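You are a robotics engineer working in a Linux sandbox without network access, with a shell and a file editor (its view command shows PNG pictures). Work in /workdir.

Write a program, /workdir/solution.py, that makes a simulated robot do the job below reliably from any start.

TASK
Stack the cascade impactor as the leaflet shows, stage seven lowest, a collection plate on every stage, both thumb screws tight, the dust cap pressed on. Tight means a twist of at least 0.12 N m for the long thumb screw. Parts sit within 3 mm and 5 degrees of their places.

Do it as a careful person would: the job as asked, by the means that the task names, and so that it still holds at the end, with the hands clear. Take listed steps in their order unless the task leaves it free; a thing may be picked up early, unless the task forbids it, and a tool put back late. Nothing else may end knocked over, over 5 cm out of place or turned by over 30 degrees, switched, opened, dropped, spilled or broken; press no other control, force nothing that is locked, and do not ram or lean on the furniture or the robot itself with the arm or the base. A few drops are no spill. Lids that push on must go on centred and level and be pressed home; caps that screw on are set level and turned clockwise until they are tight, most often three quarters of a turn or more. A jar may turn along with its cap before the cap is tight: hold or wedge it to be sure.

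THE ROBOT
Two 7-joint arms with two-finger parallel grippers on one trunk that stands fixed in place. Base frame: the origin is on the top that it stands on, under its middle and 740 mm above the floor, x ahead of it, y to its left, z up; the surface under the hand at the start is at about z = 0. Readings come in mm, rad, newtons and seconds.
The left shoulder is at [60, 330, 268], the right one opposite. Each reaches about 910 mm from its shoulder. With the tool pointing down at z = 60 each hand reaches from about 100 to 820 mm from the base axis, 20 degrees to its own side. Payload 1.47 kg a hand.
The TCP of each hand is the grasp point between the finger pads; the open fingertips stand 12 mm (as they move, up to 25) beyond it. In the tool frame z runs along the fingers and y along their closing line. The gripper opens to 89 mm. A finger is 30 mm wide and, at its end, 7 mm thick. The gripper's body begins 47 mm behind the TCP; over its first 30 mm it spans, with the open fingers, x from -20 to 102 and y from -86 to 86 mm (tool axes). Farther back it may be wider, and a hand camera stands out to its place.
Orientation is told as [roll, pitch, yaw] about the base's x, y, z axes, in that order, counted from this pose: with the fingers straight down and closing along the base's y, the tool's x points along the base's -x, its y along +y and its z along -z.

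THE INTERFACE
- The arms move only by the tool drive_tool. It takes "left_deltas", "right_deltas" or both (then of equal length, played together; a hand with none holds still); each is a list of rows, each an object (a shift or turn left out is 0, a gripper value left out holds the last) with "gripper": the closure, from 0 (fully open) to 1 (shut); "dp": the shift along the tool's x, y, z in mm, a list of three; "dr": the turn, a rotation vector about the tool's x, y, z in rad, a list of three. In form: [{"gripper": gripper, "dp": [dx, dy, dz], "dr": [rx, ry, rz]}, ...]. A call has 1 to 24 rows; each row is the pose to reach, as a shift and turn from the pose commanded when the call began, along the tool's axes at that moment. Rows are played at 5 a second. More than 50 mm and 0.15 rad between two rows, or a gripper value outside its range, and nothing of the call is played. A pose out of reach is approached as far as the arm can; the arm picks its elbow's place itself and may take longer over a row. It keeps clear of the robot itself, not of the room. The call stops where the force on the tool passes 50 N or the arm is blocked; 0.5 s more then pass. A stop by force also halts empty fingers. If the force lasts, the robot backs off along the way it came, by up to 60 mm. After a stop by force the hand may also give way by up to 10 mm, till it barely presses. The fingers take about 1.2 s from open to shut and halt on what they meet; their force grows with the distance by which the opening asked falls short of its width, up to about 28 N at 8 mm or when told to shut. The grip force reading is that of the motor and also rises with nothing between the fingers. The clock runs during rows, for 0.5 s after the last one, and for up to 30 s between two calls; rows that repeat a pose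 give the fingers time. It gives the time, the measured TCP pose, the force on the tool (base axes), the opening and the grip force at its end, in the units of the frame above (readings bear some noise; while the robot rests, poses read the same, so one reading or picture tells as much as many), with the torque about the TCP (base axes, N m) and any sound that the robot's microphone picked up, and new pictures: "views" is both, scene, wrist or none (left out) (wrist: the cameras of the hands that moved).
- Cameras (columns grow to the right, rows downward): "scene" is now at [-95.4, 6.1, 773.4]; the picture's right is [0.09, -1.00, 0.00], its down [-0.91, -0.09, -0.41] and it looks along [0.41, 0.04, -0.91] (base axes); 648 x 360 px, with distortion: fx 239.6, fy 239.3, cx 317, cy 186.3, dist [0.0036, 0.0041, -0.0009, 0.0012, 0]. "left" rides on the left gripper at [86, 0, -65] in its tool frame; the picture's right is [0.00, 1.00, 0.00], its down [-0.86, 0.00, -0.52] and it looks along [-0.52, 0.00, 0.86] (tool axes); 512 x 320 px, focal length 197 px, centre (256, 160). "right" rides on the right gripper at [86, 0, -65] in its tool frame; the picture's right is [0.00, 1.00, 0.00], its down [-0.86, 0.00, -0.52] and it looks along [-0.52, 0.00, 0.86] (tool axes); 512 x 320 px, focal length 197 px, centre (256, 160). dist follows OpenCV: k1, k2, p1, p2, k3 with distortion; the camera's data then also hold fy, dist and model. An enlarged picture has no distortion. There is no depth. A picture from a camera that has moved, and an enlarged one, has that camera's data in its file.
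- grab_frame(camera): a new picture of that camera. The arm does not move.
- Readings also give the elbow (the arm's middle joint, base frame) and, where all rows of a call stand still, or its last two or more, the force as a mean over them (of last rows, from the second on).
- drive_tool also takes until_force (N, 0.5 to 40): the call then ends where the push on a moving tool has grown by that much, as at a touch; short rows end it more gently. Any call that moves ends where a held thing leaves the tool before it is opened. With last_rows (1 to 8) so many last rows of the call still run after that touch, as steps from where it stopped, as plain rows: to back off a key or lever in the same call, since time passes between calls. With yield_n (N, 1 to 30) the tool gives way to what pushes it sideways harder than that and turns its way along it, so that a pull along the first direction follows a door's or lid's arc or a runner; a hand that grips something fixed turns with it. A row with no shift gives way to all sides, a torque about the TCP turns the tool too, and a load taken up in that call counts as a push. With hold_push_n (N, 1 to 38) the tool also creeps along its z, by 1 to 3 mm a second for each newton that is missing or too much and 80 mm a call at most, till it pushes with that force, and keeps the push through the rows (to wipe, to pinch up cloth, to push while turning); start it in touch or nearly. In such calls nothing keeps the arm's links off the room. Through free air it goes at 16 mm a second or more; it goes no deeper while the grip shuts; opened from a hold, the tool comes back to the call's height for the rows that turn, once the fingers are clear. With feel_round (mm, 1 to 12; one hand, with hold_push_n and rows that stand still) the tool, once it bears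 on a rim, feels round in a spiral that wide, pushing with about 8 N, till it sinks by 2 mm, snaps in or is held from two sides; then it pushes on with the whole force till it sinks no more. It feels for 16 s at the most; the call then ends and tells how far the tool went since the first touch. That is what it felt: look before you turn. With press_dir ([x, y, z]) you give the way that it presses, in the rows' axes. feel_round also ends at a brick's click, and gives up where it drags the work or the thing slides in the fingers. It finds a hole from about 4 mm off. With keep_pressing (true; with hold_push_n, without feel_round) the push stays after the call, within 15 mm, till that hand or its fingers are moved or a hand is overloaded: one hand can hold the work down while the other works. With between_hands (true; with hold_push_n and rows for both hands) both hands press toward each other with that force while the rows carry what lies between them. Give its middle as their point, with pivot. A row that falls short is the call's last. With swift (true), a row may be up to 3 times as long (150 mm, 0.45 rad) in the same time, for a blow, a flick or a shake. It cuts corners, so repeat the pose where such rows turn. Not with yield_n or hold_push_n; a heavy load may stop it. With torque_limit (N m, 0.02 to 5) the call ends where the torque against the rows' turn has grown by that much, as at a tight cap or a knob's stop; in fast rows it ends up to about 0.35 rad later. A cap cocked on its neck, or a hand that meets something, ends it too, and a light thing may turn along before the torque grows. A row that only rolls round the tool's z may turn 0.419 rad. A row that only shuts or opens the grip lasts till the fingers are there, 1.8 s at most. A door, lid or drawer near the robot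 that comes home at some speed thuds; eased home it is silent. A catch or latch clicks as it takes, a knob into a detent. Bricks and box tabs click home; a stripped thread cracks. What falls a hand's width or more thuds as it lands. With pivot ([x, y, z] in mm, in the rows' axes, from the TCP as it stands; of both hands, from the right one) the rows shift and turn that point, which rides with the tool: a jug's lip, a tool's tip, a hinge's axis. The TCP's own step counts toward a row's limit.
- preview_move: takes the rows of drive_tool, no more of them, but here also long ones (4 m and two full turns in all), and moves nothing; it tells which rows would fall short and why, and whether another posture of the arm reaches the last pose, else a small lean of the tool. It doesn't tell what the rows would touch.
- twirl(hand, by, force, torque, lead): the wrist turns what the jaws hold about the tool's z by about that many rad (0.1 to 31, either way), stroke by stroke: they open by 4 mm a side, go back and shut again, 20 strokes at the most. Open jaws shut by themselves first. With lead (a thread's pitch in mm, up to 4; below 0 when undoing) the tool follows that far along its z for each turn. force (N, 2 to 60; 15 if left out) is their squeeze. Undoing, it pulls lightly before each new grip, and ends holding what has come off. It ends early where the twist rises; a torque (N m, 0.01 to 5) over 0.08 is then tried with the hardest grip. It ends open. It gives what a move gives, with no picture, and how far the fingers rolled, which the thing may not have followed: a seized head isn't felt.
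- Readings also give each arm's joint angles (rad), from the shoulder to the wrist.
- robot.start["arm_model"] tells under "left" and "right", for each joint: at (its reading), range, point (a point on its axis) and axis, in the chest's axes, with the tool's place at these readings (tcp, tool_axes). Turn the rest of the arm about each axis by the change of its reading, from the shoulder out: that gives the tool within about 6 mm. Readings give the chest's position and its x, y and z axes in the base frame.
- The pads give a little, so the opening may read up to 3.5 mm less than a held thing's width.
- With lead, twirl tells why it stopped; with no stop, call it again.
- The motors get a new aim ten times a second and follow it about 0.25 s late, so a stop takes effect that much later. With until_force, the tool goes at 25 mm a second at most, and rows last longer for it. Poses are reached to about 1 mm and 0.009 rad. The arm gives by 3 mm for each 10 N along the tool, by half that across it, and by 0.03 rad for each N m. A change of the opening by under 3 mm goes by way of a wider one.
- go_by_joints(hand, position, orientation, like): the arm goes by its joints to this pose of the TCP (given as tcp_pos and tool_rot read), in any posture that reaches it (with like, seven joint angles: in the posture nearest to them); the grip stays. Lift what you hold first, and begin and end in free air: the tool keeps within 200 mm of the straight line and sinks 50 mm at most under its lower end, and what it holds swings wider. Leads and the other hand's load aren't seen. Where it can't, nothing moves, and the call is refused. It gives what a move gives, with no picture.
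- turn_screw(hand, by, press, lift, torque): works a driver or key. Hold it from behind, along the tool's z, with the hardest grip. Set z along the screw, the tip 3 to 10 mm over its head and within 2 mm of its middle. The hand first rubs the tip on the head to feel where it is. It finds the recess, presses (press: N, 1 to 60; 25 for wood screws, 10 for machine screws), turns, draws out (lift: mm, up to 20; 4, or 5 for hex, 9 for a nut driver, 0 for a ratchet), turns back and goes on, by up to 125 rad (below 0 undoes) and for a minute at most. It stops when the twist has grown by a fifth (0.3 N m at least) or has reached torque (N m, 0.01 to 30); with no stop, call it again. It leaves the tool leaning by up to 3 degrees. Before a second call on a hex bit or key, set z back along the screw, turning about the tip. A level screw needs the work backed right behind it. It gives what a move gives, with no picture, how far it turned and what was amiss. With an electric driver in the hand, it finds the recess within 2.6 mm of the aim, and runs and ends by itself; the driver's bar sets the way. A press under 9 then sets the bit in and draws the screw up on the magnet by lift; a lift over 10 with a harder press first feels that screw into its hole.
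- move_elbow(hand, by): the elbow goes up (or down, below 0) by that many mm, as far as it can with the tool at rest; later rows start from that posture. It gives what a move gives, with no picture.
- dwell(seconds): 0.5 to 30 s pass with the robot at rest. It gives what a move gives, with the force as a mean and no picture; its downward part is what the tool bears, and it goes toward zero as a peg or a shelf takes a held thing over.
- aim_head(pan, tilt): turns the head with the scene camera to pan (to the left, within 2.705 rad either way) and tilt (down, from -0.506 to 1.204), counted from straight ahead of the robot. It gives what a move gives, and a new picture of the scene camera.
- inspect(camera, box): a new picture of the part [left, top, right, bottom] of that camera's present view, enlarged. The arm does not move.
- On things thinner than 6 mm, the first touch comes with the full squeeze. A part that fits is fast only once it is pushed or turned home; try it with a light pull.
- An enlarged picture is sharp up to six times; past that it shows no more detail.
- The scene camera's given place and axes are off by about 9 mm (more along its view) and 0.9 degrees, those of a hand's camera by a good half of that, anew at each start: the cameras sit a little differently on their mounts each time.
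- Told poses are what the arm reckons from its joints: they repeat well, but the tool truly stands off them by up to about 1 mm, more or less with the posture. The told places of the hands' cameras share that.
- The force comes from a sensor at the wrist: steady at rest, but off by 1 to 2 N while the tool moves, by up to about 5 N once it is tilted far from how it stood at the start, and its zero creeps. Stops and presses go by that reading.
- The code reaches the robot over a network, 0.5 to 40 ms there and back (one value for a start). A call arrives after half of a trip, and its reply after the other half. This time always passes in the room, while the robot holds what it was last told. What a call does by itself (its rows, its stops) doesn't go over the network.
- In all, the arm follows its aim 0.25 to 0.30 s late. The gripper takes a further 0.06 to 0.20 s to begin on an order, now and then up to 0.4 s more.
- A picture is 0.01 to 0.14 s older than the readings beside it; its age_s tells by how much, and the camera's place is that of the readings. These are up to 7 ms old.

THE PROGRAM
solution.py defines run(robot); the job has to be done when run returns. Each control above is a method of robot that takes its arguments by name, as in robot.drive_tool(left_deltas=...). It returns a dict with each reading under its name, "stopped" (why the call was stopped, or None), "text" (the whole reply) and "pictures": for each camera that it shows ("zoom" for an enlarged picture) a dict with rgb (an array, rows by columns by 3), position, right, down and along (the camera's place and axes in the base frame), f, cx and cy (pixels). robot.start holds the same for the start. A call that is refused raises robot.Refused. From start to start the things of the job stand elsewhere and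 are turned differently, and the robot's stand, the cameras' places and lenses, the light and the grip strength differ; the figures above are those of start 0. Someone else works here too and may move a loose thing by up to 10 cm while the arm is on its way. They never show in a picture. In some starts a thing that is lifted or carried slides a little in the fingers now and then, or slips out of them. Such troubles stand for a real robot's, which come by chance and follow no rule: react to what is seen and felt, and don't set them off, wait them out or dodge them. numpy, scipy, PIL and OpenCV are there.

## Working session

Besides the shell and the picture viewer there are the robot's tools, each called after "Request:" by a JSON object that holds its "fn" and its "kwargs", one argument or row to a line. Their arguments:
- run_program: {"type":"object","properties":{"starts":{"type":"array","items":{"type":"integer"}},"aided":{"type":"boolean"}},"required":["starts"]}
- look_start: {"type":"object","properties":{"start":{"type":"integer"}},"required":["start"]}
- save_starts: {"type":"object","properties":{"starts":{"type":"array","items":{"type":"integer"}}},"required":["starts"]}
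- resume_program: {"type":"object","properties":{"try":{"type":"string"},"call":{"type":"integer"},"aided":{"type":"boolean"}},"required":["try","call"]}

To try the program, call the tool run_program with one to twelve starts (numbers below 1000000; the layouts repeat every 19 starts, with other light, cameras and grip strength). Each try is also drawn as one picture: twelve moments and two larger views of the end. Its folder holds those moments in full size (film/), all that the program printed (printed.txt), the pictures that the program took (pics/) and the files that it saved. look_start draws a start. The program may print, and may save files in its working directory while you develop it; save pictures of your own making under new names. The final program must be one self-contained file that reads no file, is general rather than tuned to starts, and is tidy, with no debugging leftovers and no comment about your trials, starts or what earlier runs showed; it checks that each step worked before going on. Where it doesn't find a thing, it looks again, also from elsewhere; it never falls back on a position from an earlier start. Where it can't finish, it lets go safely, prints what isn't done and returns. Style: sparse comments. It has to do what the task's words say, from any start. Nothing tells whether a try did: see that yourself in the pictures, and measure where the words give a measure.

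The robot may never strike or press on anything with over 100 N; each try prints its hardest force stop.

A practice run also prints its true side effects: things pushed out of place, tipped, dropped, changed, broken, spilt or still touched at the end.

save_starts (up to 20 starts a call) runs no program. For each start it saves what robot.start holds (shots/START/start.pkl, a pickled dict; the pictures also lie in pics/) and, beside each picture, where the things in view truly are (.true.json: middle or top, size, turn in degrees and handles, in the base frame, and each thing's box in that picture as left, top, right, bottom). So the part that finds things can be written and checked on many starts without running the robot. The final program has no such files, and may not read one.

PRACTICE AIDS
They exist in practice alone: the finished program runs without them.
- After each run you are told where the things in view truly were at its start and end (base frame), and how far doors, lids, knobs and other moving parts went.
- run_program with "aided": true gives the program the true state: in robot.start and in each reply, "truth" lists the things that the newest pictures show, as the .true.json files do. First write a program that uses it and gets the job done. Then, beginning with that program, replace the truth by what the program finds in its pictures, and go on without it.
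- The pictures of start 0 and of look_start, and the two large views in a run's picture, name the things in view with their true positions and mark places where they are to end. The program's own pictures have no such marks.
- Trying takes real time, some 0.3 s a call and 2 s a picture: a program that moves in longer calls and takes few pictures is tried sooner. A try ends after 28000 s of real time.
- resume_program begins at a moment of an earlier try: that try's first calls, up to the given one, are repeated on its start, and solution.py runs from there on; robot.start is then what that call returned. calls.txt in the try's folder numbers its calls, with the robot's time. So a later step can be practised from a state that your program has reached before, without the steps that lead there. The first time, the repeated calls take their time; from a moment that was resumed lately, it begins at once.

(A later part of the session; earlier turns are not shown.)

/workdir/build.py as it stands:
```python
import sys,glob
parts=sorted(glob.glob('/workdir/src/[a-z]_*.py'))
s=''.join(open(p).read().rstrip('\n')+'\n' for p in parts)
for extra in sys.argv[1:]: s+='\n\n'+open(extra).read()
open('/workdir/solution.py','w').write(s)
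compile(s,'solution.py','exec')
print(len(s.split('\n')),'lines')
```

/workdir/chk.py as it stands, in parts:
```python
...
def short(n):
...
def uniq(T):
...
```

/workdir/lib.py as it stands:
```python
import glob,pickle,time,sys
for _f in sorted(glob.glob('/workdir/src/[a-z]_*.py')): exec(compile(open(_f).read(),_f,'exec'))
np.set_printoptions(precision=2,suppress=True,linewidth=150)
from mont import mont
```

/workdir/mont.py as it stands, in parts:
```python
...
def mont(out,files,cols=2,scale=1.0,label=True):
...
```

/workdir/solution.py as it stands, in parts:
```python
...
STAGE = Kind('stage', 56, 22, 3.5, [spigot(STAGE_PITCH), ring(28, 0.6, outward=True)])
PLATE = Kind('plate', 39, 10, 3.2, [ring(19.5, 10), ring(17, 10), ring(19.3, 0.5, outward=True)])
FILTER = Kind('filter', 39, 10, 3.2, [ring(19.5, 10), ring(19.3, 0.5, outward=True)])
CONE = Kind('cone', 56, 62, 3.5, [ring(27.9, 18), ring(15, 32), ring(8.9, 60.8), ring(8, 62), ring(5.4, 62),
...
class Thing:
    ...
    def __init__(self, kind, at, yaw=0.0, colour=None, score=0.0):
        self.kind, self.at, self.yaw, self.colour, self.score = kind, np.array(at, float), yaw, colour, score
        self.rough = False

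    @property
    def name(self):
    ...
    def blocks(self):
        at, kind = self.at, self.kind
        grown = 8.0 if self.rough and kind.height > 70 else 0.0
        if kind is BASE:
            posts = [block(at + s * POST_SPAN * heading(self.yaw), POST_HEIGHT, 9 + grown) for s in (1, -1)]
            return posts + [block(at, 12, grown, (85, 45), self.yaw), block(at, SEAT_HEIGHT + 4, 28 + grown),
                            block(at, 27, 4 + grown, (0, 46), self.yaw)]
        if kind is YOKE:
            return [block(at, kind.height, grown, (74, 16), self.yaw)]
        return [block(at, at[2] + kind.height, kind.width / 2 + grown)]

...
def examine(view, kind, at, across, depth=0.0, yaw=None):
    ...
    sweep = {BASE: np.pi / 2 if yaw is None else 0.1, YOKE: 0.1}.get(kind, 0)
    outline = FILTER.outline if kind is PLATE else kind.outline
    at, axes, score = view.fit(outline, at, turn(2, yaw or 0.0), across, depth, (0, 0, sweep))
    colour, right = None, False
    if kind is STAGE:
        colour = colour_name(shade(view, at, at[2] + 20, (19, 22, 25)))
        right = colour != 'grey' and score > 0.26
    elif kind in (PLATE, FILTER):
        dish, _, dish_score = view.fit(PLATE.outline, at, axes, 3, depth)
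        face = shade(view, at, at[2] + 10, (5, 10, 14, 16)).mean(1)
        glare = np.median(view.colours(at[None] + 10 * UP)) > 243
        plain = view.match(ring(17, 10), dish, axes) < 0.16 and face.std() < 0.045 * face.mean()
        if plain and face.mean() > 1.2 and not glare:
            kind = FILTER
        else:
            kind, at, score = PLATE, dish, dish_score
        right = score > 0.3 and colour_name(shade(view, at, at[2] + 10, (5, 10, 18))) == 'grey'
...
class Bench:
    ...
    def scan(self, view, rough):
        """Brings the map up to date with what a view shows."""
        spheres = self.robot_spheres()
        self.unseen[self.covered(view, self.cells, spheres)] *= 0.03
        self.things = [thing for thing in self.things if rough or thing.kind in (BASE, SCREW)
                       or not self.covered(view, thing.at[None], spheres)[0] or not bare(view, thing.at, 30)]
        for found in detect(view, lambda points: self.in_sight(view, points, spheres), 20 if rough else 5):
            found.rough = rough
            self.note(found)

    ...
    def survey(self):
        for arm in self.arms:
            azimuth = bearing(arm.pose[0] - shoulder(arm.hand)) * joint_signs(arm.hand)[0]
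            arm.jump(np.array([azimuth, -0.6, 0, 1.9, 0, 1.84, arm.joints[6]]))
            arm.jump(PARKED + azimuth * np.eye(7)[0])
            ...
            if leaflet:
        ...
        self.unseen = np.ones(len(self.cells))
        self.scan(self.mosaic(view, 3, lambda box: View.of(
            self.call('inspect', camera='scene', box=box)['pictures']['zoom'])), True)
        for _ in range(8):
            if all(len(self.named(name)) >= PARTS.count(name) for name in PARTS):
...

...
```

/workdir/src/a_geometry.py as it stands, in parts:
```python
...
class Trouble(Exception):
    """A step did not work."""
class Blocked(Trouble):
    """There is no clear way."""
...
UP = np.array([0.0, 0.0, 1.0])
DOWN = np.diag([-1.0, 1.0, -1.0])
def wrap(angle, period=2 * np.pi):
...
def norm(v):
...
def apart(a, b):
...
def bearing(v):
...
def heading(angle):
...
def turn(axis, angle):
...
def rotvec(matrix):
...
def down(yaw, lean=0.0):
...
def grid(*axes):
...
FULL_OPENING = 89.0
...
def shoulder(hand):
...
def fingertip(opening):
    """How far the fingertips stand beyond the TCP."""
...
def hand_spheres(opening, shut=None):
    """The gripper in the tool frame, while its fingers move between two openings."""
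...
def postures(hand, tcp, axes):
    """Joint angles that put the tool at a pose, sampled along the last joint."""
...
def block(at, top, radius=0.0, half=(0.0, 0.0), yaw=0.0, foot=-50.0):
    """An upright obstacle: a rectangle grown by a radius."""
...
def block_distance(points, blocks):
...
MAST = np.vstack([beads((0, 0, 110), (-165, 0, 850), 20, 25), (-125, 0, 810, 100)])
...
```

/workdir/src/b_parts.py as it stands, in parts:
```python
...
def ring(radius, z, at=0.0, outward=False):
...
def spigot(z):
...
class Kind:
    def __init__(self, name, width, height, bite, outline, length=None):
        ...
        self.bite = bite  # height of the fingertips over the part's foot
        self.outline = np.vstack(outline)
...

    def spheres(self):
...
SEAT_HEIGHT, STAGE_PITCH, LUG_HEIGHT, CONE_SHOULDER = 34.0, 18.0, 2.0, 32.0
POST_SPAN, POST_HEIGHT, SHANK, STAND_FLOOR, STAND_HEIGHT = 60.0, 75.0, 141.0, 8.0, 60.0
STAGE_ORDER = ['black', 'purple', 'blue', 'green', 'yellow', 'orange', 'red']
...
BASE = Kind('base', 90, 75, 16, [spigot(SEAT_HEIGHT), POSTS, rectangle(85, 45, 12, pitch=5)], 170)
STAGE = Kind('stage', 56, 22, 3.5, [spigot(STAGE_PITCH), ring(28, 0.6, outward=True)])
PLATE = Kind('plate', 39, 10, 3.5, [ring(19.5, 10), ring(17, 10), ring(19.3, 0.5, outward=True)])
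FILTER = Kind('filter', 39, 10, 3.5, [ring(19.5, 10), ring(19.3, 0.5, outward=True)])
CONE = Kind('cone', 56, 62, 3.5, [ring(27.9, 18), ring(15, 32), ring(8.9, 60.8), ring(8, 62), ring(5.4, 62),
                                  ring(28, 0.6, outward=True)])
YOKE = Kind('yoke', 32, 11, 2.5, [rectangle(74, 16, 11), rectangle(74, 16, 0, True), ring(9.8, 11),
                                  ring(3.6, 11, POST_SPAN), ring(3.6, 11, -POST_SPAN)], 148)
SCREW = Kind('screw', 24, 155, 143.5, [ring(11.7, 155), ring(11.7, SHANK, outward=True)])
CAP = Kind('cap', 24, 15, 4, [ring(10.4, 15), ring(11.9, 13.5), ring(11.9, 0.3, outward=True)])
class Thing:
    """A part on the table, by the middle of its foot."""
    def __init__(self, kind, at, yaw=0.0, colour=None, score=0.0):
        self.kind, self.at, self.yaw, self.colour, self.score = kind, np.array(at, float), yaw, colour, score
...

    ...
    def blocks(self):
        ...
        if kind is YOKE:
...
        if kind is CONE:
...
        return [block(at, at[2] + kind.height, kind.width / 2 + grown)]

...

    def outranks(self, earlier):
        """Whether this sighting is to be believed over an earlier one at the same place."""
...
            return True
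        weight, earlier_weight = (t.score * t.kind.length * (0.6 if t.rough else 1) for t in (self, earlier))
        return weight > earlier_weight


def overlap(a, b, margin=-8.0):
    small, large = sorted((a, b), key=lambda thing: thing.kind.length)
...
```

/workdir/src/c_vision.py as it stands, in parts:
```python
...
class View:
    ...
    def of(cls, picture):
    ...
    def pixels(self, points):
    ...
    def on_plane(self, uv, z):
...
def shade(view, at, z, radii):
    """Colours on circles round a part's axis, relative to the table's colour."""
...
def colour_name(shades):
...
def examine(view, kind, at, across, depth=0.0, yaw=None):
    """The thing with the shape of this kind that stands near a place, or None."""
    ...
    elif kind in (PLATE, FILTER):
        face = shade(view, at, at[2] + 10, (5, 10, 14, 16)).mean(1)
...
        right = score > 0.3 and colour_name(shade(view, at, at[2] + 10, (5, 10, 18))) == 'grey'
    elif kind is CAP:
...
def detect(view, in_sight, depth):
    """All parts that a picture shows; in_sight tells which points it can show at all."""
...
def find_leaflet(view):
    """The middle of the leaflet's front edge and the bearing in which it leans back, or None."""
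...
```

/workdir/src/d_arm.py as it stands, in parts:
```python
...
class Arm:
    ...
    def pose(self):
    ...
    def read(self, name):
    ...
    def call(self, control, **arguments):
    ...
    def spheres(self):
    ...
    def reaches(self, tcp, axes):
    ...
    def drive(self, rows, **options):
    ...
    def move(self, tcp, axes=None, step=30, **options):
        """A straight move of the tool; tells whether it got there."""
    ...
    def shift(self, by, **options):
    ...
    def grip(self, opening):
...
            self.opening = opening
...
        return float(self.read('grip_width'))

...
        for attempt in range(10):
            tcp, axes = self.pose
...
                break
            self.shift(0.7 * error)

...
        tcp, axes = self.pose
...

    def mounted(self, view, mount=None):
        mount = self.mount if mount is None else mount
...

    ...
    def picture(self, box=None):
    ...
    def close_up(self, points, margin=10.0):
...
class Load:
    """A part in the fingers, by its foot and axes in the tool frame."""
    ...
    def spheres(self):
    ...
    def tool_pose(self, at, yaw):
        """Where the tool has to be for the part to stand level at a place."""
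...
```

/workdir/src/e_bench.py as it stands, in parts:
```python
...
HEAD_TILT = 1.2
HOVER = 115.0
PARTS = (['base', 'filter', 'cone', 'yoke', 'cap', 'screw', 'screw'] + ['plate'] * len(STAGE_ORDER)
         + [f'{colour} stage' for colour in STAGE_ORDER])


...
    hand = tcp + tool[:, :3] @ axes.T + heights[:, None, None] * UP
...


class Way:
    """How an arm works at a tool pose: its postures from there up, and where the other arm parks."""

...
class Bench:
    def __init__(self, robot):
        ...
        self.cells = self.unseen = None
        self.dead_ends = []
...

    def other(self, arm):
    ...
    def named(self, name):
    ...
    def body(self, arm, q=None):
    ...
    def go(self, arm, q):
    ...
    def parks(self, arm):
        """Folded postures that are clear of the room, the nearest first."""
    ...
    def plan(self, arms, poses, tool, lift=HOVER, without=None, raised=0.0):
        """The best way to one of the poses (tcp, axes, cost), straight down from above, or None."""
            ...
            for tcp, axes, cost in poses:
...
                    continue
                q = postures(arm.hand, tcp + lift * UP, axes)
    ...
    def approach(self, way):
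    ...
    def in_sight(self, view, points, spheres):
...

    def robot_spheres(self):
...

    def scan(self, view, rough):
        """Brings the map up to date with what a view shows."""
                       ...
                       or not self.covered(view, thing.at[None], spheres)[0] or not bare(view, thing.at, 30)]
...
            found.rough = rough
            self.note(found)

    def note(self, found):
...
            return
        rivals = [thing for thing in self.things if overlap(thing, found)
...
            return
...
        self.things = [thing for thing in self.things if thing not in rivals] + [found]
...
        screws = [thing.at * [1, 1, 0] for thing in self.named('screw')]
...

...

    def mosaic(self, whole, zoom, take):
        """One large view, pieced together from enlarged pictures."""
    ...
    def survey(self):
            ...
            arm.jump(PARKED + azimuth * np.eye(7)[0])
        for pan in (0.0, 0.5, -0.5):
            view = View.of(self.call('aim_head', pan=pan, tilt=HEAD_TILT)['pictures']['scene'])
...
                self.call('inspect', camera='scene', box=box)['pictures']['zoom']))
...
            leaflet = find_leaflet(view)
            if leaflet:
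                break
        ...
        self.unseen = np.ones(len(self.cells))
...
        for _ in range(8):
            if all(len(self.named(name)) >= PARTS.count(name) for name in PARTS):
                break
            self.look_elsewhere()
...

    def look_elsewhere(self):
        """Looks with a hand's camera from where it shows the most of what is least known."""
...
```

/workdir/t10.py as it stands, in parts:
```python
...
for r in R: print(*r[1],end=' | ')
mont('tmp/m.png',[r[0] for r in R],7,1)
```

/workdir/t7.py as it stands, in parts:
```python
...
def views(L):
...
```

```bash
cd /workdir && python3 - <<'E'
s=open('src/c_vision.py').read()
a=s.index("        dish, _, dish_score");b=s.index("        right = score > 0.3 and colour_name(shade(view, at, at[2] + 10")
s=s[:a]+'''        face = shade(view, at, at[2] + 10, (5, 10, 14, 16)).mean(1)
        kind = FILTER if score > 0.48 and face.mean() > 1.25 and face.std() < 0.07 * face.mean() else PLATE
        if kind is PLATE:
            at, _, score = view.fit(PLATE.outline, at, axes, 3, depth)
'''+s[b:]
open('src/c_vision.py','w').write(s)

s=open('src/b_parts.py').read()
s=s.replace('''        self.rough = False
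''','''        self.rough = False
        self.filter_votes = {FILTER: 1, PLATE: -1}.get(kind, 0)
''')
a=s.index("    def outranks(");b=s.index("def overlap")
s=s[:a]+'''    def resembles(self, other):
        return self.name == other.name or {self.kind, other.kind} == {PLATE, FILTER}

    def outranks(self, earlier):
        """Whether this sighting is to be believed over an earlier one at the same place."""
        if self.resembles(earlier):
            return True
        weight, earlier_weight = (t.score * t.kind.length * (0.6 if t.rough else 1) for t in (self, earlier))
        return weight > earlier_weight


'''+s[b:]
s=s.replace("PLATE = Kind('plate', 39, 10, 3.2,","PLATE = Kind('plate', 39, 10, 3.5,").replace("FILTER = Kind('filter', 39, 10, 3.2,","FILTER = Kind('filter', 39, 10, 3.5,")
open('src/b_parts.py','w').write(s)

s=open('src/e_bench.py').read()
a=s.index("    def note(self, found):");b=s.index("    def mosaic(")
s=s[:a]+'''    def note(self, found):
        if self.stack and (found.kind is BASE or apart(found.at, self.stack[0].at) < 45):
            return
        rivals = [thing for thing in self.things if overlap(thing, found)
                  or found.resembles(thing) and apart(thing.at, found.at) < 36]
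        if not all(found.outranks(thing) for thing in rivals):
            return
        if found.kind in (PLATE, FILTER):
            found.filter_votes += 0.9 * sum(thing.filter_votes for thing in rivals)
            found.kind = FILTER if found.filter_votes > 0 and not self.stack else PLATE
        self.things = [thing for thing in self.things if thing not in rivals] + [found]
        if found.kind not in (PLATE, FILTER):
            for stale in self.named(found.name)[::-1][self.lacking(found.name):]:
                self.things.remove(stale)
        screws = [thing.at * [1, 1, 0] for thing in self.named('screw')]
        if len(screws) == 2 and abs(apart(*screws) - 70) < 15:
            self.screw_stand = [block(np.mean(screws, 0), STAND_FLOOR, 3, (60, 35), bearing(screws[1] - screws[0]))]
            self.screw_stand += [block(at, STAND_HEIGHT, 12) for at in screws]

    def lacking(self, name):
        """How many parts of this name should still be on the table."""
        used = self.stack + [arm.load.thing for arm in self.arms if arm.load]
        return PARTS.count(name) - sum(thing.name == name for thing in used)

'''+s[b:]
s=s.replace('''        for found in detect(view, lambda points: self.in_sight(view, points, spheres), 20 if rough else 5):
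''','''        for found in detect(view, lambda points: self.in_sight(view, points, spheres), 20 if rough else 5)[::-1]:
''')
s=s.replace('''    def robot_spheres(self):
        return np.vstack([self.body(arm) for arm in self.arms] + [MAST])
''','''    def robot_spheres(self):
        stack = [np.r_[thing.at + 9 * UP, 30] for thing in self.stack if thing.kind in (STAGE, CONE, YOKE)]
        return np.vstack([self.body(arm) for arm in self.arms] + [MAST] + stack)
''')
s=s.replace('''        for pan in (0.0, 0.5, -0.5):
            view = View.of(self.call('aim_head', pan=pan, tilt=HEAD_TILT)['pictures']['scene'])
            leaflet = find_leaflet(view)
''','''        for pan in (0.0, 0.5, -0.5):
            view = View.of(self.call('aim_head', pan=pan, tilt=HEAD_TILT)['pictures']['scene'])
            sharp = self.mosaic(view, 3, lambda box: View.of(
                self.call('inspect', camera='scene', box=box)['pictures']['zoom']))
            view.rgb = cv2.resize(sharp.rgb, tuple(view.size.tolist()), interpolation=cv2.INTER_AREA)
            leaflet = find_leaflet(view)
''')
s=s.replace('''        self.scan(self.mosaic(view, 3, lambda box: View.of(
            self.call('inspect', camera='scene', box=box)['pictures']['zoom'])), True)
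''','''        self.scan(sharp, True)
''')
open('src/e_bench.py','w').write(s)
E
cat > src/f_handling.py <<'E'


# ---------------------------------------------------------------- taking parts up and setting them down

YAWS = np.arange(24) * np.pi / 12
LEANS = ([0.0], [-0.2, 0.25], [-0.4, 0.5, 0.75])
FINGER_GAP = 11.0


def grasp_pose(kind, at, axes):
    """The TCP for a grasp; leaning fingers take the part near their lower corner."""
    dip = axes[2, 0]
    contact = np.array([-np.clip(40 * dip, -8, 8), 0, fingertip(kind.width)])
    return at + (kind.bite + 5 * abs(dip)) * UP - axes @ contact


def grasp_poses(thing, leans):
    yaws = thing.yaw + np.array([0, np.pi]) if thing.kind is YOKE else YAWS
    turned = [(down(yaw, lean), abs(lean)) for yaw in yaws for lean in leans]
    return [(grasp_pose(thing.kind, thing.at, axes), axes, cost) for axes, cost in turned]


def ideal_load(kind):
    return Load(Thing(kind, np.zeros(3)), (grasp_pose(kind, np.zeros(3), DOWN), DOWN), np.zeros(3), np.eye(3))


def yaw_of(axes):
    return bearing(axes[:, 1]) - np.pi / 2


class Handling(Bench):
    def calibrate(self, arm):
        """Finds how the camera sits on the hand by looking at one part from several sides."""
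        marks = [thing for thing in self.things if thing.kind in (STAGE, PLATE, FILTER, CONE, CAP)]
        for mark in sorted(marks, key=lambda t: abs(apart(t.at, shoulder(arm.hand)) - 380) - 200 * (t.kind is STAGE)):
            outward = bearing(mark.at - shoulder(arm.hand)) + np.pi
            tcp = mark.at + 150 * UP
            ways = [self.plan([arm], [(tcp, down(outward + twist), 0)], arm.spheres(), 90) for twist in (-1.7, 0, 1.7)]
            if all(way and way.cost < 1 for way in ways):
                break
        else:
            raise Trouble(f'nothing to calibrate the {arm.hand} camera on')
        top = mark.kind.height * UP
        sightings = []
        for way in ways:
            self.approach(way)
            for q in way.postures[[-1, 0]]:
                self.go(arm, q)
                view = arm.close_up(mark.at + mark.kind.outline[:, 0], 26)
                seen = examine(view, mark.kind, mark.at, 26, 12)
                if seen:
                    at = view.fit(seen.kind.outline, seen.at, np.eye(3), 2, 6)[0]
                    sightings.append((view.told, (at + top - view.position) @ view.axes))
                    mark.at[:2] = np.mean([told.position + told.axes @ point for told, point in sightings], 0)[:2]

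        def misfit(x):
            rows = [x[:3] / 6, x[3:6] / 0.012, [(x[8] - top[2]) / 0.5]]
            for told, point in sightings:
                view = arm.mounted(told, x[:6])
                expected = (x[6:] - view.position) @ view.axes
                rows += [(expected[:2] / expected[2] * point[2] - point[:2]) / 0.12, [expected[2] - point[2]]]
            return np.concatenate(rows)

        fit = least_squares(misfit, np.r_[arm.mount, mark.at + top], loss='soft_l1', x_scale='jac')
        DEBUG('calib', arm.hand, mark.name, len(sightings), fit.x[:3], fit.x[3:6] * 1000, fit.x[6:], fit.fun[7:])
        if len(sightings) < 6 or np.abs(fit.fun[7:]).max() > 6:
            self.doubt(mark.at)
            raise Trouble(f'the {arm.hand} camera could not be calibrated')
        arm.mount, arm.calibrated = fit.x[:6], True

    def doubt(self, at):
        self.unseen = np.maximum(self.unseen, 20 * np.exp(-(apart(self.cells, at) / 110) ** 2))

    def find(self, name):
        for _ in range(7):
            if self.named(name):
                return self.named(name)
            self.look_elsewhere()
        raise Trouble(f'the {name} is nowhere to be seen')

    def plan_grasp(self, thing, arms, leans):
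        tool = hand_spheres(thing.kind.width + FINGER_GAP, thing.kind.width)
        return self.plan(arms, grasp_poses(thing, leans), tool, 80 if thing.kind is SCREW else HOVER, thing)

    def plan_release(self, arms, load, at, yaws, lift=HOVER):
        tool = hand_spheres(load.thing.kind.width + FINGER_GAP, load.thing.kind.width)
        return self.plan(arms, [(*load.tool_pose(at, yaw), 0) for yaw in yaws], tool, lift, raised=8)

    def choose(self, things, placers):
        """The part to take and the way to it: upright and by an arm that can also place it, where possible."""
        options = []
        for leans in LEANS:
            for thing in things:
                for arm in placers if thing.kind is SCREW else sorted(self.arms, key=lambda a: a not in placers):
                    way = self.plan_grasp(thing, [arm], leans)
                    if way:
                        options.append((way.cost + placers.get(arm, 0.7) + 0.7 * any(leans), thing, way))
                if options and min(option[0] for option in options) < 2:
                    break
            else:
                continue
            break
        if not options:
            raise Blocked(f'no hand gets at the {things[0].name}')
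        return min(options, key=lambda option: option[0])[1:]

    def pick(self, name, placers):
        """Takes a part up, and gives the arm that holds it."""
        for _ in range(6):
            base = self.find('base')[0]
            thing, way = self.choose(sorted(self.find(name), key=lambda t: (not t.relayed, apart(t.at, base.at))), placers)
            arm, kind, planned = way.arm, thing.kind, thing.at.copy()
            if not arm.calibrated:
                self.calibrate(arm)
                continue
            self.approach(way)
            arm.grip(max(kind.width + FINGER_GAP, 50))
            self.scan(arm.picture(), False)
            thing = min(self.named(name) or [thing], key=lambda t: apart(t.at, planned))
            if apart(thing.at, planned) > 25:
                continue
            slack = 22 if thing.rough else 8
            view = arm.close_up(thing.at + kind.outline[:, 0] @ turn(2, thing.yaw).T, slack + 4)
            seen = examine(view, kind, thing.at, slack, 4, thing.yaw)
            DEBUG('seen', name, arm.hand, planned, seen and (seen.name, seen.at, round(seen.score, 2)), 'cost %.2f' % way.cost, way.postures[0])
            if not seen or not seen.resembles(thing):
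                self.things = [t for t in self.things if t is not thing]
                self.doubt(planned)
                continue
            top = seen.at + kind.height * UP
            seen.at = view.on_plane(view.pixels(top), planned[2] + kind.height) - kind.height * UP
            self.note(seen)
            if seen.name == name and self.take(arm, seen, way):
                return arm
        raise Trouble(f'the {name} could not be taken up')

    def take(self, arm, thing, way):
        kind, axes = thing.kind, way.axes
        if kind is YOKE:
            axes = turn(2, wrap(thing.yaw - yaw_of(axes), np.pi)) @ axes
        tcp = grasp_pose(kind, thing.at, axes)
        above = np.r_[tcp[:2], arm.aim[0][2]]
        if not hand_fits(way.tool, tcp, axes, np.linspace(0, above[2] - tcp[2], 6), self.blocks(thing), -1):
            return False
        if not (arm.move(above, axes) and arm.reaches(tcp, axes)):
            self.dead_ends.append((arm.hand, way.postures[-1]))
            return False
        arm.grip(kind.width + FINGER_GAP)
        there = arm.move(tcp + 45 * UP, step=20) and arm.move(tcp, step=5, until_force=5)
        if there:
            arm.settle(np.zeros(3), tcp, 0.8, level=True)
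        width = arm.grip(0) if there else 0
        DEBUG('grip', there, width, arm.read('finger_force'), arm.read('force'), arm.pose[0] - tcp)
        if not -4.5 < width - kind.width < 1.5:
            arm.grip(kind.width + FINGER_GAP)
            arm.move(above)
            self.dead_ends.append((arm.hand, way.postures[-1]))
            return False
        self.things.remove(thing)
        arm.load = Load(thing, (tcp, axes), thing.at, turn(2, yaw_of(axes)))
        arm.move(above, step=12)
        return True

    def check_load(self, arm):
        """Measures how the part sits in the fingers."""
        load, kind = arm.load, arm.load.thing.kind
        if arm.read('grip_width') < kind.width - 6:
            raise Trouble(f'the {load.thing.name} has slipped out')
        tcp, axes = arm.pose
        view = arm.close_up(tcp + (load.at + kind.outline[:, 0] @ load.axes.T) @ axes.T, 7)
        tcp, axes = view.tool
        outline = kind.held_outline
        at, turned, score = view.fit(outline, tcp + axes @ load.at, axes @ load.axes, (8, 1.5), 6)
        tipped = view.fit(outline, at, turned, (2, 0.5), 3, (0, 0.25, 0))
        DEBUG('load', load.at, (at - tcp) @ axes, round(score, 2), (tipped[0] - tcp) @ axes, rotvec(turned.T @ tipped[1])[1].round(3), round(tipped[2], 2))
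        if tipped[2] > 1.1 * score and norm(rotvec(turned.T @ tipped[1])) > 0.025:
            at, turned, score = tipped
        if score < 0.12:
            raise Trouble(f'the {load.thing.name} sits badly in the fingers')
        arm.load = Load(load.thing, view.tool, at, turned)

    def lower(self, arm, goal, yaw, entry, force=5.0):
        """Lowers the load until it touches, and tells how far above the goal that is."""
        tcp, axes = arm.load.tool_pose(goal, yaw)
        if not (arm.move(np.r_[tcp[:2], arm.aim[0][2]], axes) and arm.move(tcp + (entry + 22) * UP, step=15)):
            raise Trouble(f'the way down with the {arm.load.thing.name} was cut short')
        if arm.move(tcp + entry * UP, step=4, until_force=force):
            arm.settle(arm.load.at, goal)
            arm.shift(-(entry + 4) * UP, step=0.8, until_force=force)
        return arm.height_over(goal)

    def let_go(self, arm, rise=HOVER):
        thing, arm.load = arm.load.thing, None
        arm.grip(thing.kind.width + FINGER_GAP)
        arm.shift(rise * UP, step=15)
        return thing

    def free_spots(self, thing, arms):
        hull = cv2.convexHull(np.array(self.on_table, np.float32)[:, :2])
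        cells = grid(np.arange(100, 650, 12.0), np.arange(-650, 651, 12.0), [0.0])
        cells = cells[[cv2.pointPolygonTest(hull, tuple(cell[:2]), False) > 0 for cell in cells]]
        room = block_distance(cells - 20 * UP, self.blocks()) - thing.kind.length / 2
        strain = sum(np.maximum(np.abs(apart(cells, shoulder(arm.hand)) - 400) - 120, 0) for arm in arms)
        spots = []
        for k in np.argsort(strain / 4 - np.minimum(room, 45) + apart(cells, arms[0].pose[0]) / 50):
            if room[k] > 8 and all(apart(cells[k], spot) > 40 for spot in spots):
                spots.append(cells[k])
        return spots[:10]

    def set_aside(self, arm, takers):
        """Sets the load down on a free spot from which one of these arms can take it upright."""
        thing = arm.load.thing
        for spot in self.free_spots(thing, [arm, takers[0]]):
            way = self.plan_release([arm], arm.load, spot, YAWS)
            yaw = way and yaw_of(way.axes)
            if not way or not self.plan_grasp(Thing(thing.kind, spot, yaw), takers, LEANS[0]):
                continue
            self.approach(way)
            self.scan(arm.picture(), False)
            if block_distance(spot - 20 * UP, self.blocks()) < thing.kind.length / 2 + 4:
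                continue
            self.check_load(arm)
            gap = self.lower(arm, spot, yaw, 4)
            DEBUG('aside', spot, gap)
            if gap > 4:
                arm.shift(HOVER * UP)
                continue
            self.let_go(arm)
            thing.at, thing.yaw, thing.relayed = spot.copy(), yaw, True
            self.things.append(thing)
            return
        raise Blocked(f'no free spot for the {thing.name}')
E
cat > src/g_job.py <<'E'


# ---------------------------------------------------------------- the job

STEPS = (['filter'] + [name for colour in STAGE_ORDER for name in (f'{colour} stage', 'plate')]
         + ['cone', 'yoke', 'screw', 'screw', 'cap'])
TUBE_TOP = np.vstack([ring(8.9, -1.2), ring(8, 0), ring(5.4, 0)])


class Job(Handling):
    @property
    def base(self):
        return self.find('base')[0]

    def seat_height(self):
        return SEAT_HEIGHT + STAGE_PITCH * sum(thing.kind is STAGE for thing in self.stack)

    def locate_seat(self, arm):
        """The middle of the shoulder on which the next stage rests."""
        base = self.base
        seat = base.at + self.seat_height() * UP
        slack = 22 if base.rough else 7
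        view = arm.close_up(seat + ring(28, 0)[:, 0], slack + 3)
        at, _, score = view.fit(spigot(0), seat, np.eye(3), slack, 4)
        DEBUG('seat', at, round(score, 2))
        if score < 0.2:
            raise Trouble('the top of the stack is not where it was')
        self.shift_stack(at)
        return at

    def shift_stack(self, at):
        base = self.base
        by = (at - base.at) * [1, 1, 0]
        base.rough = False
        for thing in self.stack + [base]:
            thing.at = thing.at + by

    def fetch(self, name, kind, goal, yaws, lift=HOVER):
        """Brings a part over its place, handing it on by way of the table where one arm cannot do it."""
        ways = {arm: self.plan_release([arm], ideal_load(kind), goal(), yaws(), lift) for arm in self.arms}
        costs = {arm: way.cost for arm, way in ways.items() if way}
        if not costs:
            raise Blocked(f'no hand gets at the place of the {name}')
        placers = {arm: costs[arm] - min(costs.values()) for arm in sorted(costs, key=costs.get)}
        for _ in range(3):
            arm = self.pick(name, placers)
            upright = abs(arm.load.axes[0, 2]) < 0.1 or kind is SCREW
            way = upright and self.plan_release([arm], arm.load, goal(), yaws(), lift)
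            if way:
                self.approach(way)
                return arm, yaw_of(way.axes)
            self.set_aside(arm, list(placers))
        raise Trouble(f'the {name} could not be brought to its place')

    def stack_part(self, name):
        kind = {'filter': FILTER, 'plate': PLATE, 'cone': CONE}.get(name, STAGE)
        rest = LUG_HEIGHT * UP * (kind in (PLATE, FILTER))
        arm, yaw = self.fetch(name, kind, lambda: self.base.at + self.seat_height() * UP + rest, lambda: YAWS)
        self.check_load(arm)
        goal = self.locate_seat(arm) + rest
        gap = self.lower(arm, goal, yaw, 5 if rest.any() else 9)
        DEBUG('placed', name, 'gap', gap, arm.read('force'), arm.pose[0] + arm.pose[1] @ arm.load.at - goal)
        thing = self.let_go(arm)
        thing.at = goal
        self.stack.append(thing)
        arm.close_up(goal + ring(28, 0)[:, 0], 12)
E
python3 - <<'E'
s=open('/workdir/src/d_arm.py').read()
a=s.index("    def settle(");b=s.index("    def mounted(")
s=s[:a]+'''    def settle(self, point, goal, tolerance=0.3, level=False):
        """Corrects the aim until a point of the tool frame stands over the goal, or at it."""
        for attempt in range(10):
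            tcp, axes = self.pose
            error = (goal - tcp - axes @ point) * [1, 1, level]
            if norm(error) < tolerance + 0.03 * attempt or norm(error) > 5:
                break
            self.shift(0.7 * error)

    def height_over(self, goal):
        tcp, axes = self.pose
        return (tcp + axes @ self.load.at - goal)[2]

'''+s[b:]
s=s.replace('''        self.opening = opening
        self.drive([{'gripper': float(np.clip(1 - opening / FULL_OPENING, 0, 1))}])
''','''        if opening != self.opening:
            self.opening = opening
            self.drive([{'gripper': float(np.clip(1 - opening / FULL_OPENING, 0, 1))}] * 2)
''')
open('/workdir/src/d_arm.py','w').write(s)
s=open('/workdir/src/e_bench.py').read()
s=s.replace('''                hand = tcp + tool[:, :3] @ axes.T + heights[:, None, None] * UP
                if (block_distance(hand, blocks) - tool[:, 3]).min() < 1:
''','''                if not hand_fits(tool, tcp, axes, np.linspace(raised, lift, 6), blocks):
''')
s=s.replace('''class Way:''','''def hand_fits(tool, tcp, axes, heights, blocks, margin=1.0):
    hand = tcp + tool[:, :3] @ axes.T + heights[:, None, None] * UP
    return (block_distance(hand, blocks) - tool[:, 3]).min() > margin


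class Way:''')
s=s.replace("        self.dead_ends = []\n","        self.dead_ends = []\n        self.on_table = [np.zeros(3)]\n")
s=s.replace("                break\n            self.look_elsewhere()\n","                break\n            self.look_elsewhere()\n        self.on_table += [thing.at for thing in self.things] + [leaflet[0]]\n")
s=s.replace("        self.things = [thing for thing in self.things if thing not in rivals] + [found]\n","        found.relayed = any(thing.relayed for thing in rivals)\n        self.things = [thing for thing in self.things if thing not in rivals] + [found]\n")
open('/workdir/src/e_bench.py','w').write(s)
s=open('/workdir/src/b_parts.py').read()
s=s.replace("        self.rough = False\n","        self.rough = self.relayed = False\n")
s=s.replace('''        self.outline = np.vstack(outline)
''','''        self.outline = np.vstack(outline)
        self.held_outline = self.outline
''')
s=s.replace('''        return [block(at, at[2] + kind.height, kind.width / 2 + grown)]''','''        if kind is CONE:
            return [block(at, at[2] + top, radius) for top, radius in ((19, 28), (26, 22), (32, 15), (62, 9))]
        return [block(at, at[2] + kind.height, kind.width / 2 + grown)]''')
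s=s.replace("return [block(at, kind.height, grown, (74, 16), self.yaw)]","return [block(at, at[2] + kind.height, grown, (74, 16), self.yaw)]")
open('/workdir/src/b_parts.py','w').write(s)
E
cat > t13.py <<'E'
from chk import *
from multiprocessing import Pool
import json
M=pickle.load(open('tmp/maps.pkl','rb'))
KINDS={k.name:k for k in (BASE,STAGE,PLATE,FILTER,CONE,YOKE,SCREW,CAP)}
class R0: pass
def job(lay):
    r=R0();r.start=pickle.load(open(f'shots/{lay}/start.pkl','rb'));j=Job(r)
    things,j.fixtures,_=M[lay]
    L=pickle.load(open(glob.glob(f'runs/01[012]_start{57+lay}/log.pkl')[0],'rb'));T=uniq(L['T'])
    for k,at,yaw,c,s in things:
        if k not in('plate','filter'): j.note(Thing(KINDS[k],at,yaw,c,s))
    for t in T:
        n=short(t['name']);k=KINDS.get(n.split()[-1])
        if k: j.note(Thing(k,[*t['centre'][:2],8*(k is SCREW)],np.radians(t['yaw']),n.split()[0] if k is STAGE else None,1))
    j.on_table+=[t.at for t in j.things]
    for a in j.arms:
        def jump(q,a=a):
            j.readings[a.hand+'_joint angles']=q;p,ax=tool_pose(a.hand,q);j.readings[a.hand+'_tcp_pos']=p
            j.readings[a.hand+'_tool_rot']=Rotation.from_matrix(ax@DOWN).as_euler('xyz');j.jumps+=1
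        j.jumps=0;a.jump=jump;jump(j.parks(a)[0])
    return j
def one(lay):
    j=job(lay);out=[];t0=time.time();b=j.base;post=0
    for name in STEPS:
        kind=KINDS[name.split()[-1]];h=j.seat_height();yaws=YAWS;lift=HOVER;goal=b.at+h*UP
        if kind is YOKE: goal=goal+32*UP;yaws=b.yaw+np.array([0,np.pi])
        if kind is CAP: goal=goal+52*UP
        if kind is SCREW: goal=b.at+(1,-1)[post]*60*heading(b.yaw)+64*UP;post+=1;lift=150
        tag=name[:3]
        try:
            ways={a:j.plan_release([a],ideal_load(kind),goal,yaws,lift) for a in j.arms}
            costs={a:w.cost for a,w in ways.items() if w}
            if not costs: raise Trouble('noplace')
            pl={a:costs[a]-min(costs.values()) for a in sorted(costs,key=costs.get)}
            for _ in range(2):
                thing,way=j.choose(sorted(j.named(name),key=lambda t:(not t.relayed,apart(t.at,b.at))),pl);a=way.arm
                tag+=':'+a.hand[0]+('%.1f'%way.cost if way.cost>1.2 else '')
                j.approach(way);j.things.remove(thing);a.load=Load(thing,(way.tcp,way.axes),thing.at,turn(2,yaw_of(way.axes)))
                up=abs(a.load.axes[0,2])<.1
                if not up: tag+='(lean%.1f)'%a.load.axes[0,2]
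                w=(up or kind is SCREW) and j.plan_release([a],a.load,goal,yaws,lift)
                if w:
                    if w.cost>1.2: tag+='>%.1f'%w.cost
                    j.approach(w);a.load=None;break
                for spot in j.free_spots(thing,[a,list(pl)[0]]):
                    w=j.plan_release([a],a.load,spot,YAWS)
                    if w and j.plan_grasp(Thing(kind,spot,yaw_of(w.axes)),list(pl),[0]): break
                else: raise Trouble('nospot')
                j.approach(w);a.load=None;thing.at,thing.yaw,thing.relayed=spot,yaw_of(w.axes),True;j.things.append(thing)
        except Trouble as e:
            tag+=' !!'+str(e)[:14]
            for a in j.arms: a.load=None
            if len(j.named(name))>=j.lacking(name)>0: j.things.remove(j.named(name)[0])
        j.stack.append(Thing(kind,goal,b.yaw,name.split()[0] if kind is STAGE else None))
        if len(tag)>7 or '.' in tag: out.append(tag)
    print(lay,'%.0fs'%(time.time()-t0),j.jumps,' '.join(out),flush=True)
if __name__=='__main__':
    with Pool(2) as p: p.map(one,[int(x) for x in sys.argv[1:]] or sorted(M),1)
E
export OMP_NUM_THREADS=1 OPENBLAS_NUM_THREADS=1; timeout 550 python3 t13.py 4 8
```

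```text
4 46s 71 blu:l1.6 yok:r1.8multiprocessing.pool.RemoteTraceback: 
"""
Traceback (most recent call last):
  File "/workdir/t13.py", line 46, in one
    for spot in j.free_spots(thing,[a,list(pl)[0]]):
                ~~~~~~~~~~~~^^^^^^^^^^^^^^^^^^^^^^^
  File "/workdir/src/f_handling.py", line 199, in free_spots
    hull = cv2.convexHull(np.array(self.on_table, np.float32)[:, :2])
cv2.error: OpenCV(4.12.0) /io/opencv/modules/imgproc/src/convhull.cpp:143: error: (-215:Assertion failed) total >= 0 && (depth == CV_32F || depth == CV_32S) in function 'convexHull'

"""

The above exception was the direct cause of the following exception:

Traceback (most recent call last):
  File "/workdir/t13.py", line 59, in <module>
    with Pool(2) as p: p.map(one,[int(x) for x in sys.argv[1:]] or sorted(M),1)
                       ~~~~~^^^^^^^^^^^^^^^^^^^^^^^^^^^^^^^^^^^^^^^^^^^^^^^^^^^
cv2.error: OpenCV(4.12.0) /io/opencv/modules/imgproc/src/convhull.cpp:143: error: (-215:Assertion failed) total >= 0 && (depth == CV_32F || depth == CV_32S) in function 'convexHull'
```

```bash
cd /workdir && sed -i 's/np.array(self.on_table, np.float32)\[:, :2\]/np.array(self.on_table)[:, :2].astype(np.float32)/' src/f_handling.py && cat > dev/hooks.py <<'E'
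import pickle,time,traceback,sys
np.set_printoptions(precision=2,suppress=True,linewidth=400,legacy='1.25')
_log=open('debug.txt','w');_V=[];_S={'n':0,'truth':None}
def DEBUG(*a): print(_S['n'],*[round(float(x),2) if isinstance(x,(float,np.floating)) else x for x in a],file=_log,flush=True)
_call=Arm.call
def _c(self,control,**a):
    _S['n']+=1
    r=_call(self,control,**a)
    x=[l for l in r['text'].split('\n') if l and not l.startswith(('left_','right_','chest','head','time','truth')) and 'joints allow' not in l and 'f, cx and cy' not in l and 'every row is in reach' not in l]
    if x and control!='grab_frame': DEBUG('   *',control,self.hand,' | '.join(x)[:400])
    if r.get('truth') and control=='grab_frame': _S['truth']=r['truth']
    return r
Arm.call=_c
_pic=Arm.picture
def _p(self,box=None):
    v=_pic(self,box);f=sys._getframe(1)
    if f.f_code.co_name=='close_up': f=f.f_back
    _V.append(dict(n=_S['n'],tag=f.f_code.co_name,hand=self.hand,position=v.position,axes=v.axes,f=v.f,centre=v.centre,tool=v.tool,offset=self.camera_offsets[-1],truth=_S['truth'] if box is None else None,
        load=self.load and (self.load.thing.name,self.load.at,self.load.axes),png=cv2.imencode('.png',v.rgb.astype(np.uint8))[1]))
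    return v
Arm.picture=_p
def _save(j):
    pickle.dump(_V,open('views.pkl','wb'))
    print('cpu %.0f'%time.process_time())
E
cat > dev/first.py <<'E'
def run(robot):
    j=Job(robot)
    try:
        j.survey()
        for name in STEPS[:5]: j.stack_part(name)
        for a in j.arms:
            a.picture();DEBUG([(t['name'],t['centre'],t['tilt'],t['foot_top_z']) for t in _S['truth'] or [] if t['centre'][2]>20])
    except Exception: print(traceback.format_exc()[-700:])
    _save(j)
E
python3 build.py dev/hooks.py dev/first.py; export OMP_NUM_THREADS=1 OPENBLAS_NUM_THREADS=1; (python3 t13.py > tmp/plan.txt 2>&1 &)
```

```text
1421 lines
```

Request:
{"fn": "run_program", "kwargs": {
  "starts": [80],
  "aided": true
}}

```text
start 80: the program ran to its end; ended at 106 s after 81 calls; force stops 0; side effects: none; picture: runs/013_start80/film.png
truly, at the start (base frame, mm): impactor base middle [260.0, 164.0, 38.0], turned -130.0 degrees; backup filter middle [124.0, -14.0, 5.0], turned -28.0 degrees; black jet stage middle [401.0, 248.0, 11.0], turned 133.0 degrees; collection plate middle [195.0, -81.0, 5.0], turned 147.0 degrees; purple jet stage middle [349.0, 413.0, 11.0], turned -138.0 degrees; collection plate middle [233.0, -156.0, 5.0], turned 33.0 degrees; blue jet stage middle [267.0, 349.0, 11.0], turned -28.0 degrees; collection plate middle [285.0, -95.0, 5.0], turned -43.0 degrees; green jet stage middle [204.0, 285.0, 11.0], turned -132.0 degrees; collection plate middle [441.0, 190.0, 5.0], turned 157.0 degrees; yellow jet stage middle [567.0, 165.0, 11.0], turned -66.0 degrees; collection plate middle [114.0, 237.0, 5.0], turned -11.0 degrees; orange jet stage middle [443.0, 347.0, 11.0], turned 134.0 degrees; collection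 plate middle [121.0, -121.0, 5.0], turned -43.0 degrees; red jet stage middle [621.0, 386.0, 11.0], turned -5.0 degrees; collection plate middle [35.0, 177.0, 5.0], turned -84.0 degrees
truly, at the end (base frame, mm): impactor base middle [260.0, 164.0, 38.0], turned -130.0 degrees; black jet stage middle [258.0, 165.0, 45.0], turned 88.0 degrees; collection plate middle [195.0, -81.0, 5.0], turned 147.0 degrees; purple jet stage middle [349.0, 413.0, 11.0], turned -138.0 degrees; collection plate middle [233.0, -156.0, 5.0], turned 33.0 degrees; blue jet stage middle [267.0, 349.0, 11.0], turned -28.0 degrees; collection plate middle [285.0, -95.0, 5.0], turned -43.0 degrees; green jet stage middle [204.0, 285.0, 11.0], turned -132.0 degrees; collection plate middle [441.0, 190.0, 5.0], turned 157.0 degrees; yellow jet stage middle [567.0, 165.0, 11.0], turned -66.0 degrees; collection plate middle [114.0, 237.0, 5.0], turned -11.0 degrees; orange jet stage middle [443.0, 347.0, 11.0], turned 134.0 degrees; collection plate middle [121.0, -121.0, 5.0], turned -43.0 degrees; red jet stage middle [621.0, 386.0, 11.0], turned -5.0 degrees; collection plate middle [35.0, 177.0, 5.0], turned -84.0 degrees; inlet cone middle [370.0, -6.0, 31.0], turned -142.0 degrees
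proach(way)
    ~~~~~~~~~~~~~^^^^^
  File "solution.py", line 962, in approach
    self.go(way.arm, way.postures[-1])
    ~~~~~~~^^^^^^^^^^^^^^^^^^^^^^^^^^^
  File "solution.py", line 909, in go
    arm.jump(step)
    ~~~~~~~~^^^^^^
  File "solution.py", line 750, in jump
    reply = self.call('go_by_joints', hand=self.hand, position=tcp.tolist(), like=q.tolist(),
                      orientation=Rotation.from_matrix(axes @ DOWN).as_euler('xyz').tolist())
  File "solution.py", line 1393, in _c
    r=_call(self,control,**a)
  File "solution.py", line 733, in call
    raise Trouble(f'{control} refused: {refusal}')
<run_path>.Trouble: go_by_joints refused: it found no way there; nothing moved

cpu 20
```

```bash
cd /workdir; cat tmp/plan.txt; cut -c1-330 runs/013*/debug.txt | head -70
```

```text
0 49s 75 pla:l2.0 pla:r(lean-0.2):r pla:r1.4(lean-0.2):r
1 53s 74 pla:l1.4 yok:l1.7(lean-0.4):l
2 42s 58 pla:l1.5 cap:l1.6
3 66s 81 bla:l>1.3 pur:r(lean0.5):r blu:l(lean-0.4):r pla:l>1.2
4 48s 71 blu:l1.6 yok:r1.8
6 39s 55 pur:l>1.6 ora:r(lean-0.2):r red:r(lean-0.4):r
7 43s 72 pla:r !!no clear way f yok:l1.3(lean-0.4):l cap:l2.5(lean0.7):l
8 42s 62 fil:r>1.7 bla:l>4.7 pla:r>2.0 pur:l>4.7 pla:l>5.0 blu:l>4.7 pla:l>4.9 gre:l>4.6 pla:l>2.1 yel:l1.3>1.9 pla:l>1.8 ora:l>1.5 pla:l>1.5 red:l>1.3 pla:l(lean-0.2):l1.6>1.3 yok:l>2.3
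10 38s 69 pla:r>1.2 cap:l1.6
9 55s 76 pur:l(lean-0.2):l red:l(lean-0.2):l pla:l1.6 yok:r1.7(lean-0.4):r
11 40s 72 fil:r1.4 yok:l2.1(lean-0.2):l cap:r>1.4
12 43s 65 pur:l1.4 pla:r(lean-0.2) !!no clear way f
14 41s 54 fil:r>1.6 bla:l:r>1.3 pla:r>1.5 pur:r>1.2 pla:r>1.4 pla:r>1.3
15 55s 64 fil !!no hand gets a blu:l1.8(lean-0.4):l pla:r(lean-0.4):l
30 calib right cap 6 [-0.69  1.31  6.8 ] [-1.85  4.22  3.11] [268.07  11.35  15.02] [-0.31 -0.39 -0.33 -0.18  0.05  0.11 -0.16  1.33  0.28  0.26 -0.07 -0.12  0.63 -0.52  0.32 -0.16  0.04 -0.16]
34 seen filter right [133.67 -19.73   0.  ] ('filter', array([124.83, -13.95,   0.  ]), 0.82) cost 0.43 [ 1.26 -0.03  0.08  2.79  0.01  0.38  1.07]
39 grip True 39.2 26.3 [ 0.   0.4 -0.3] [-0.03 -0.35 -0.39]
43 load [ 0.    0.   27.49] [-0.58  0.31 28.37] 0.47 [-1.22  0.19 29.02] -0.02 0.55
44 seat [258.21 164.71  32.72] 0.61
51    * drive_tool right stopped in row 12 (right hand): the force on the tool changed by as much as was asked; the commanded pose now lies on the row's line, as far along as the tool got
51 placed filter gap 0.11 [ 0.2 -0.2  0.5] [ 0.55 -0.15  0.11]
58 seen black stage right [408.04 246.58   0.  ] ('black stage', array([401.13, 248.18,  -1.05]), 0.56) cost 0.39 [ 1.02  0.95  0.01  1.2  -0.01  0.99 -0.8 ]
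63 grip True 55.6 27.0 [0.2 0.5 0.5] [-0.14  0.17 -0.21]
66 load [ 0.    0.   25.11] [-0.78  0.24 26.02] 0.51 [-0.78  0.24 26.02] 0.0 0.51
67 seat [258.02 164.4   32.65] 0.5
76    * drive_tool right stopped in row 15 (right hand): the force on the tool changed by as much as was asked; the commanded pose now lies on the row's line, as far along as the tool got
76 placed black stage gap 0.63 [0.5 0.1 0.6] [-0.34  0.39  0.63]
```

```bash
cd /workdir; tail -4 tmp/plan.txt; cat runs/013*/printed.txt | head -20; cat > vw.py <<'E'
from lib import *
def load(run):
    V=pickle.load(open(glob.glob(f'runs/{run}/views.pkl')[0],'rb'))
    for d in V:
        d['view']=v=View(d['position'],d['axes'],d['f'],d['centre'],cv2.imdecode(d['png'],1));v.tool=d['tool']
    return V
def show(V,cols=4,scale=.7,out='tmp/m.png'):
    ims=[]
    for d in V:
        im=d['view'].rgb[...,::-1].astype(np.uint8).copy();cv2.putText(im,f"{d['n']} {d['tag']}",(3,18),0,.6,(0,255,255),1);ims.append(im)
    mont(out,ims,cols,scale)
if __name__=='__main__':
    V=load(sys.argv[1]);a=sys.argv[2:]
    show([d for d in V if d['tag'] in a or str(d['n']) in a or any('-' in x and int(x.split('-')[0])<=d['n']<=int(x.split('-')[1]) for x in a)])
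E
python3 vw.py '013*' 34-90
```

```text
           ~~~~~~~~~~~~~~~~~~~~~~~~~~~~~~~~~~~~~~~~~~~~~~~~~~~~~~~^^
    raise self._value
IndexError: list index out of range
proach(way)
    ~~~~~~~~~~~~~^^^^^
  File "solution.py", line 962, in approach
    self.go(way.arm, way.postures[-1])
    ~~~~~~~^^^^^^^^^^^^^^^^^^^^^^^^^^^
  File "solution.py", line 909, in go
    arm.jump(step)
    ~~~~~~~~^^^^^^
  File "solution.py", line 750, in jump
    reply = self.call('go_by_joints', hand=self.hand, position=tcp.tolist(), like=q.tolist(),
                      orientation=Rotation.from_matrix(axes @ DOWN).as_euler('xyz').tolist())
  File "solution.py", line 1393, in _c
    r=_call(self,control,**a)
  File "solution.py", line 733, in call
    raise Trouble(f'{control} refused: {refusal}')
<run_path>.Trouble: go_by_joints refused: it found no way there; nothing moved

cpu 20
```

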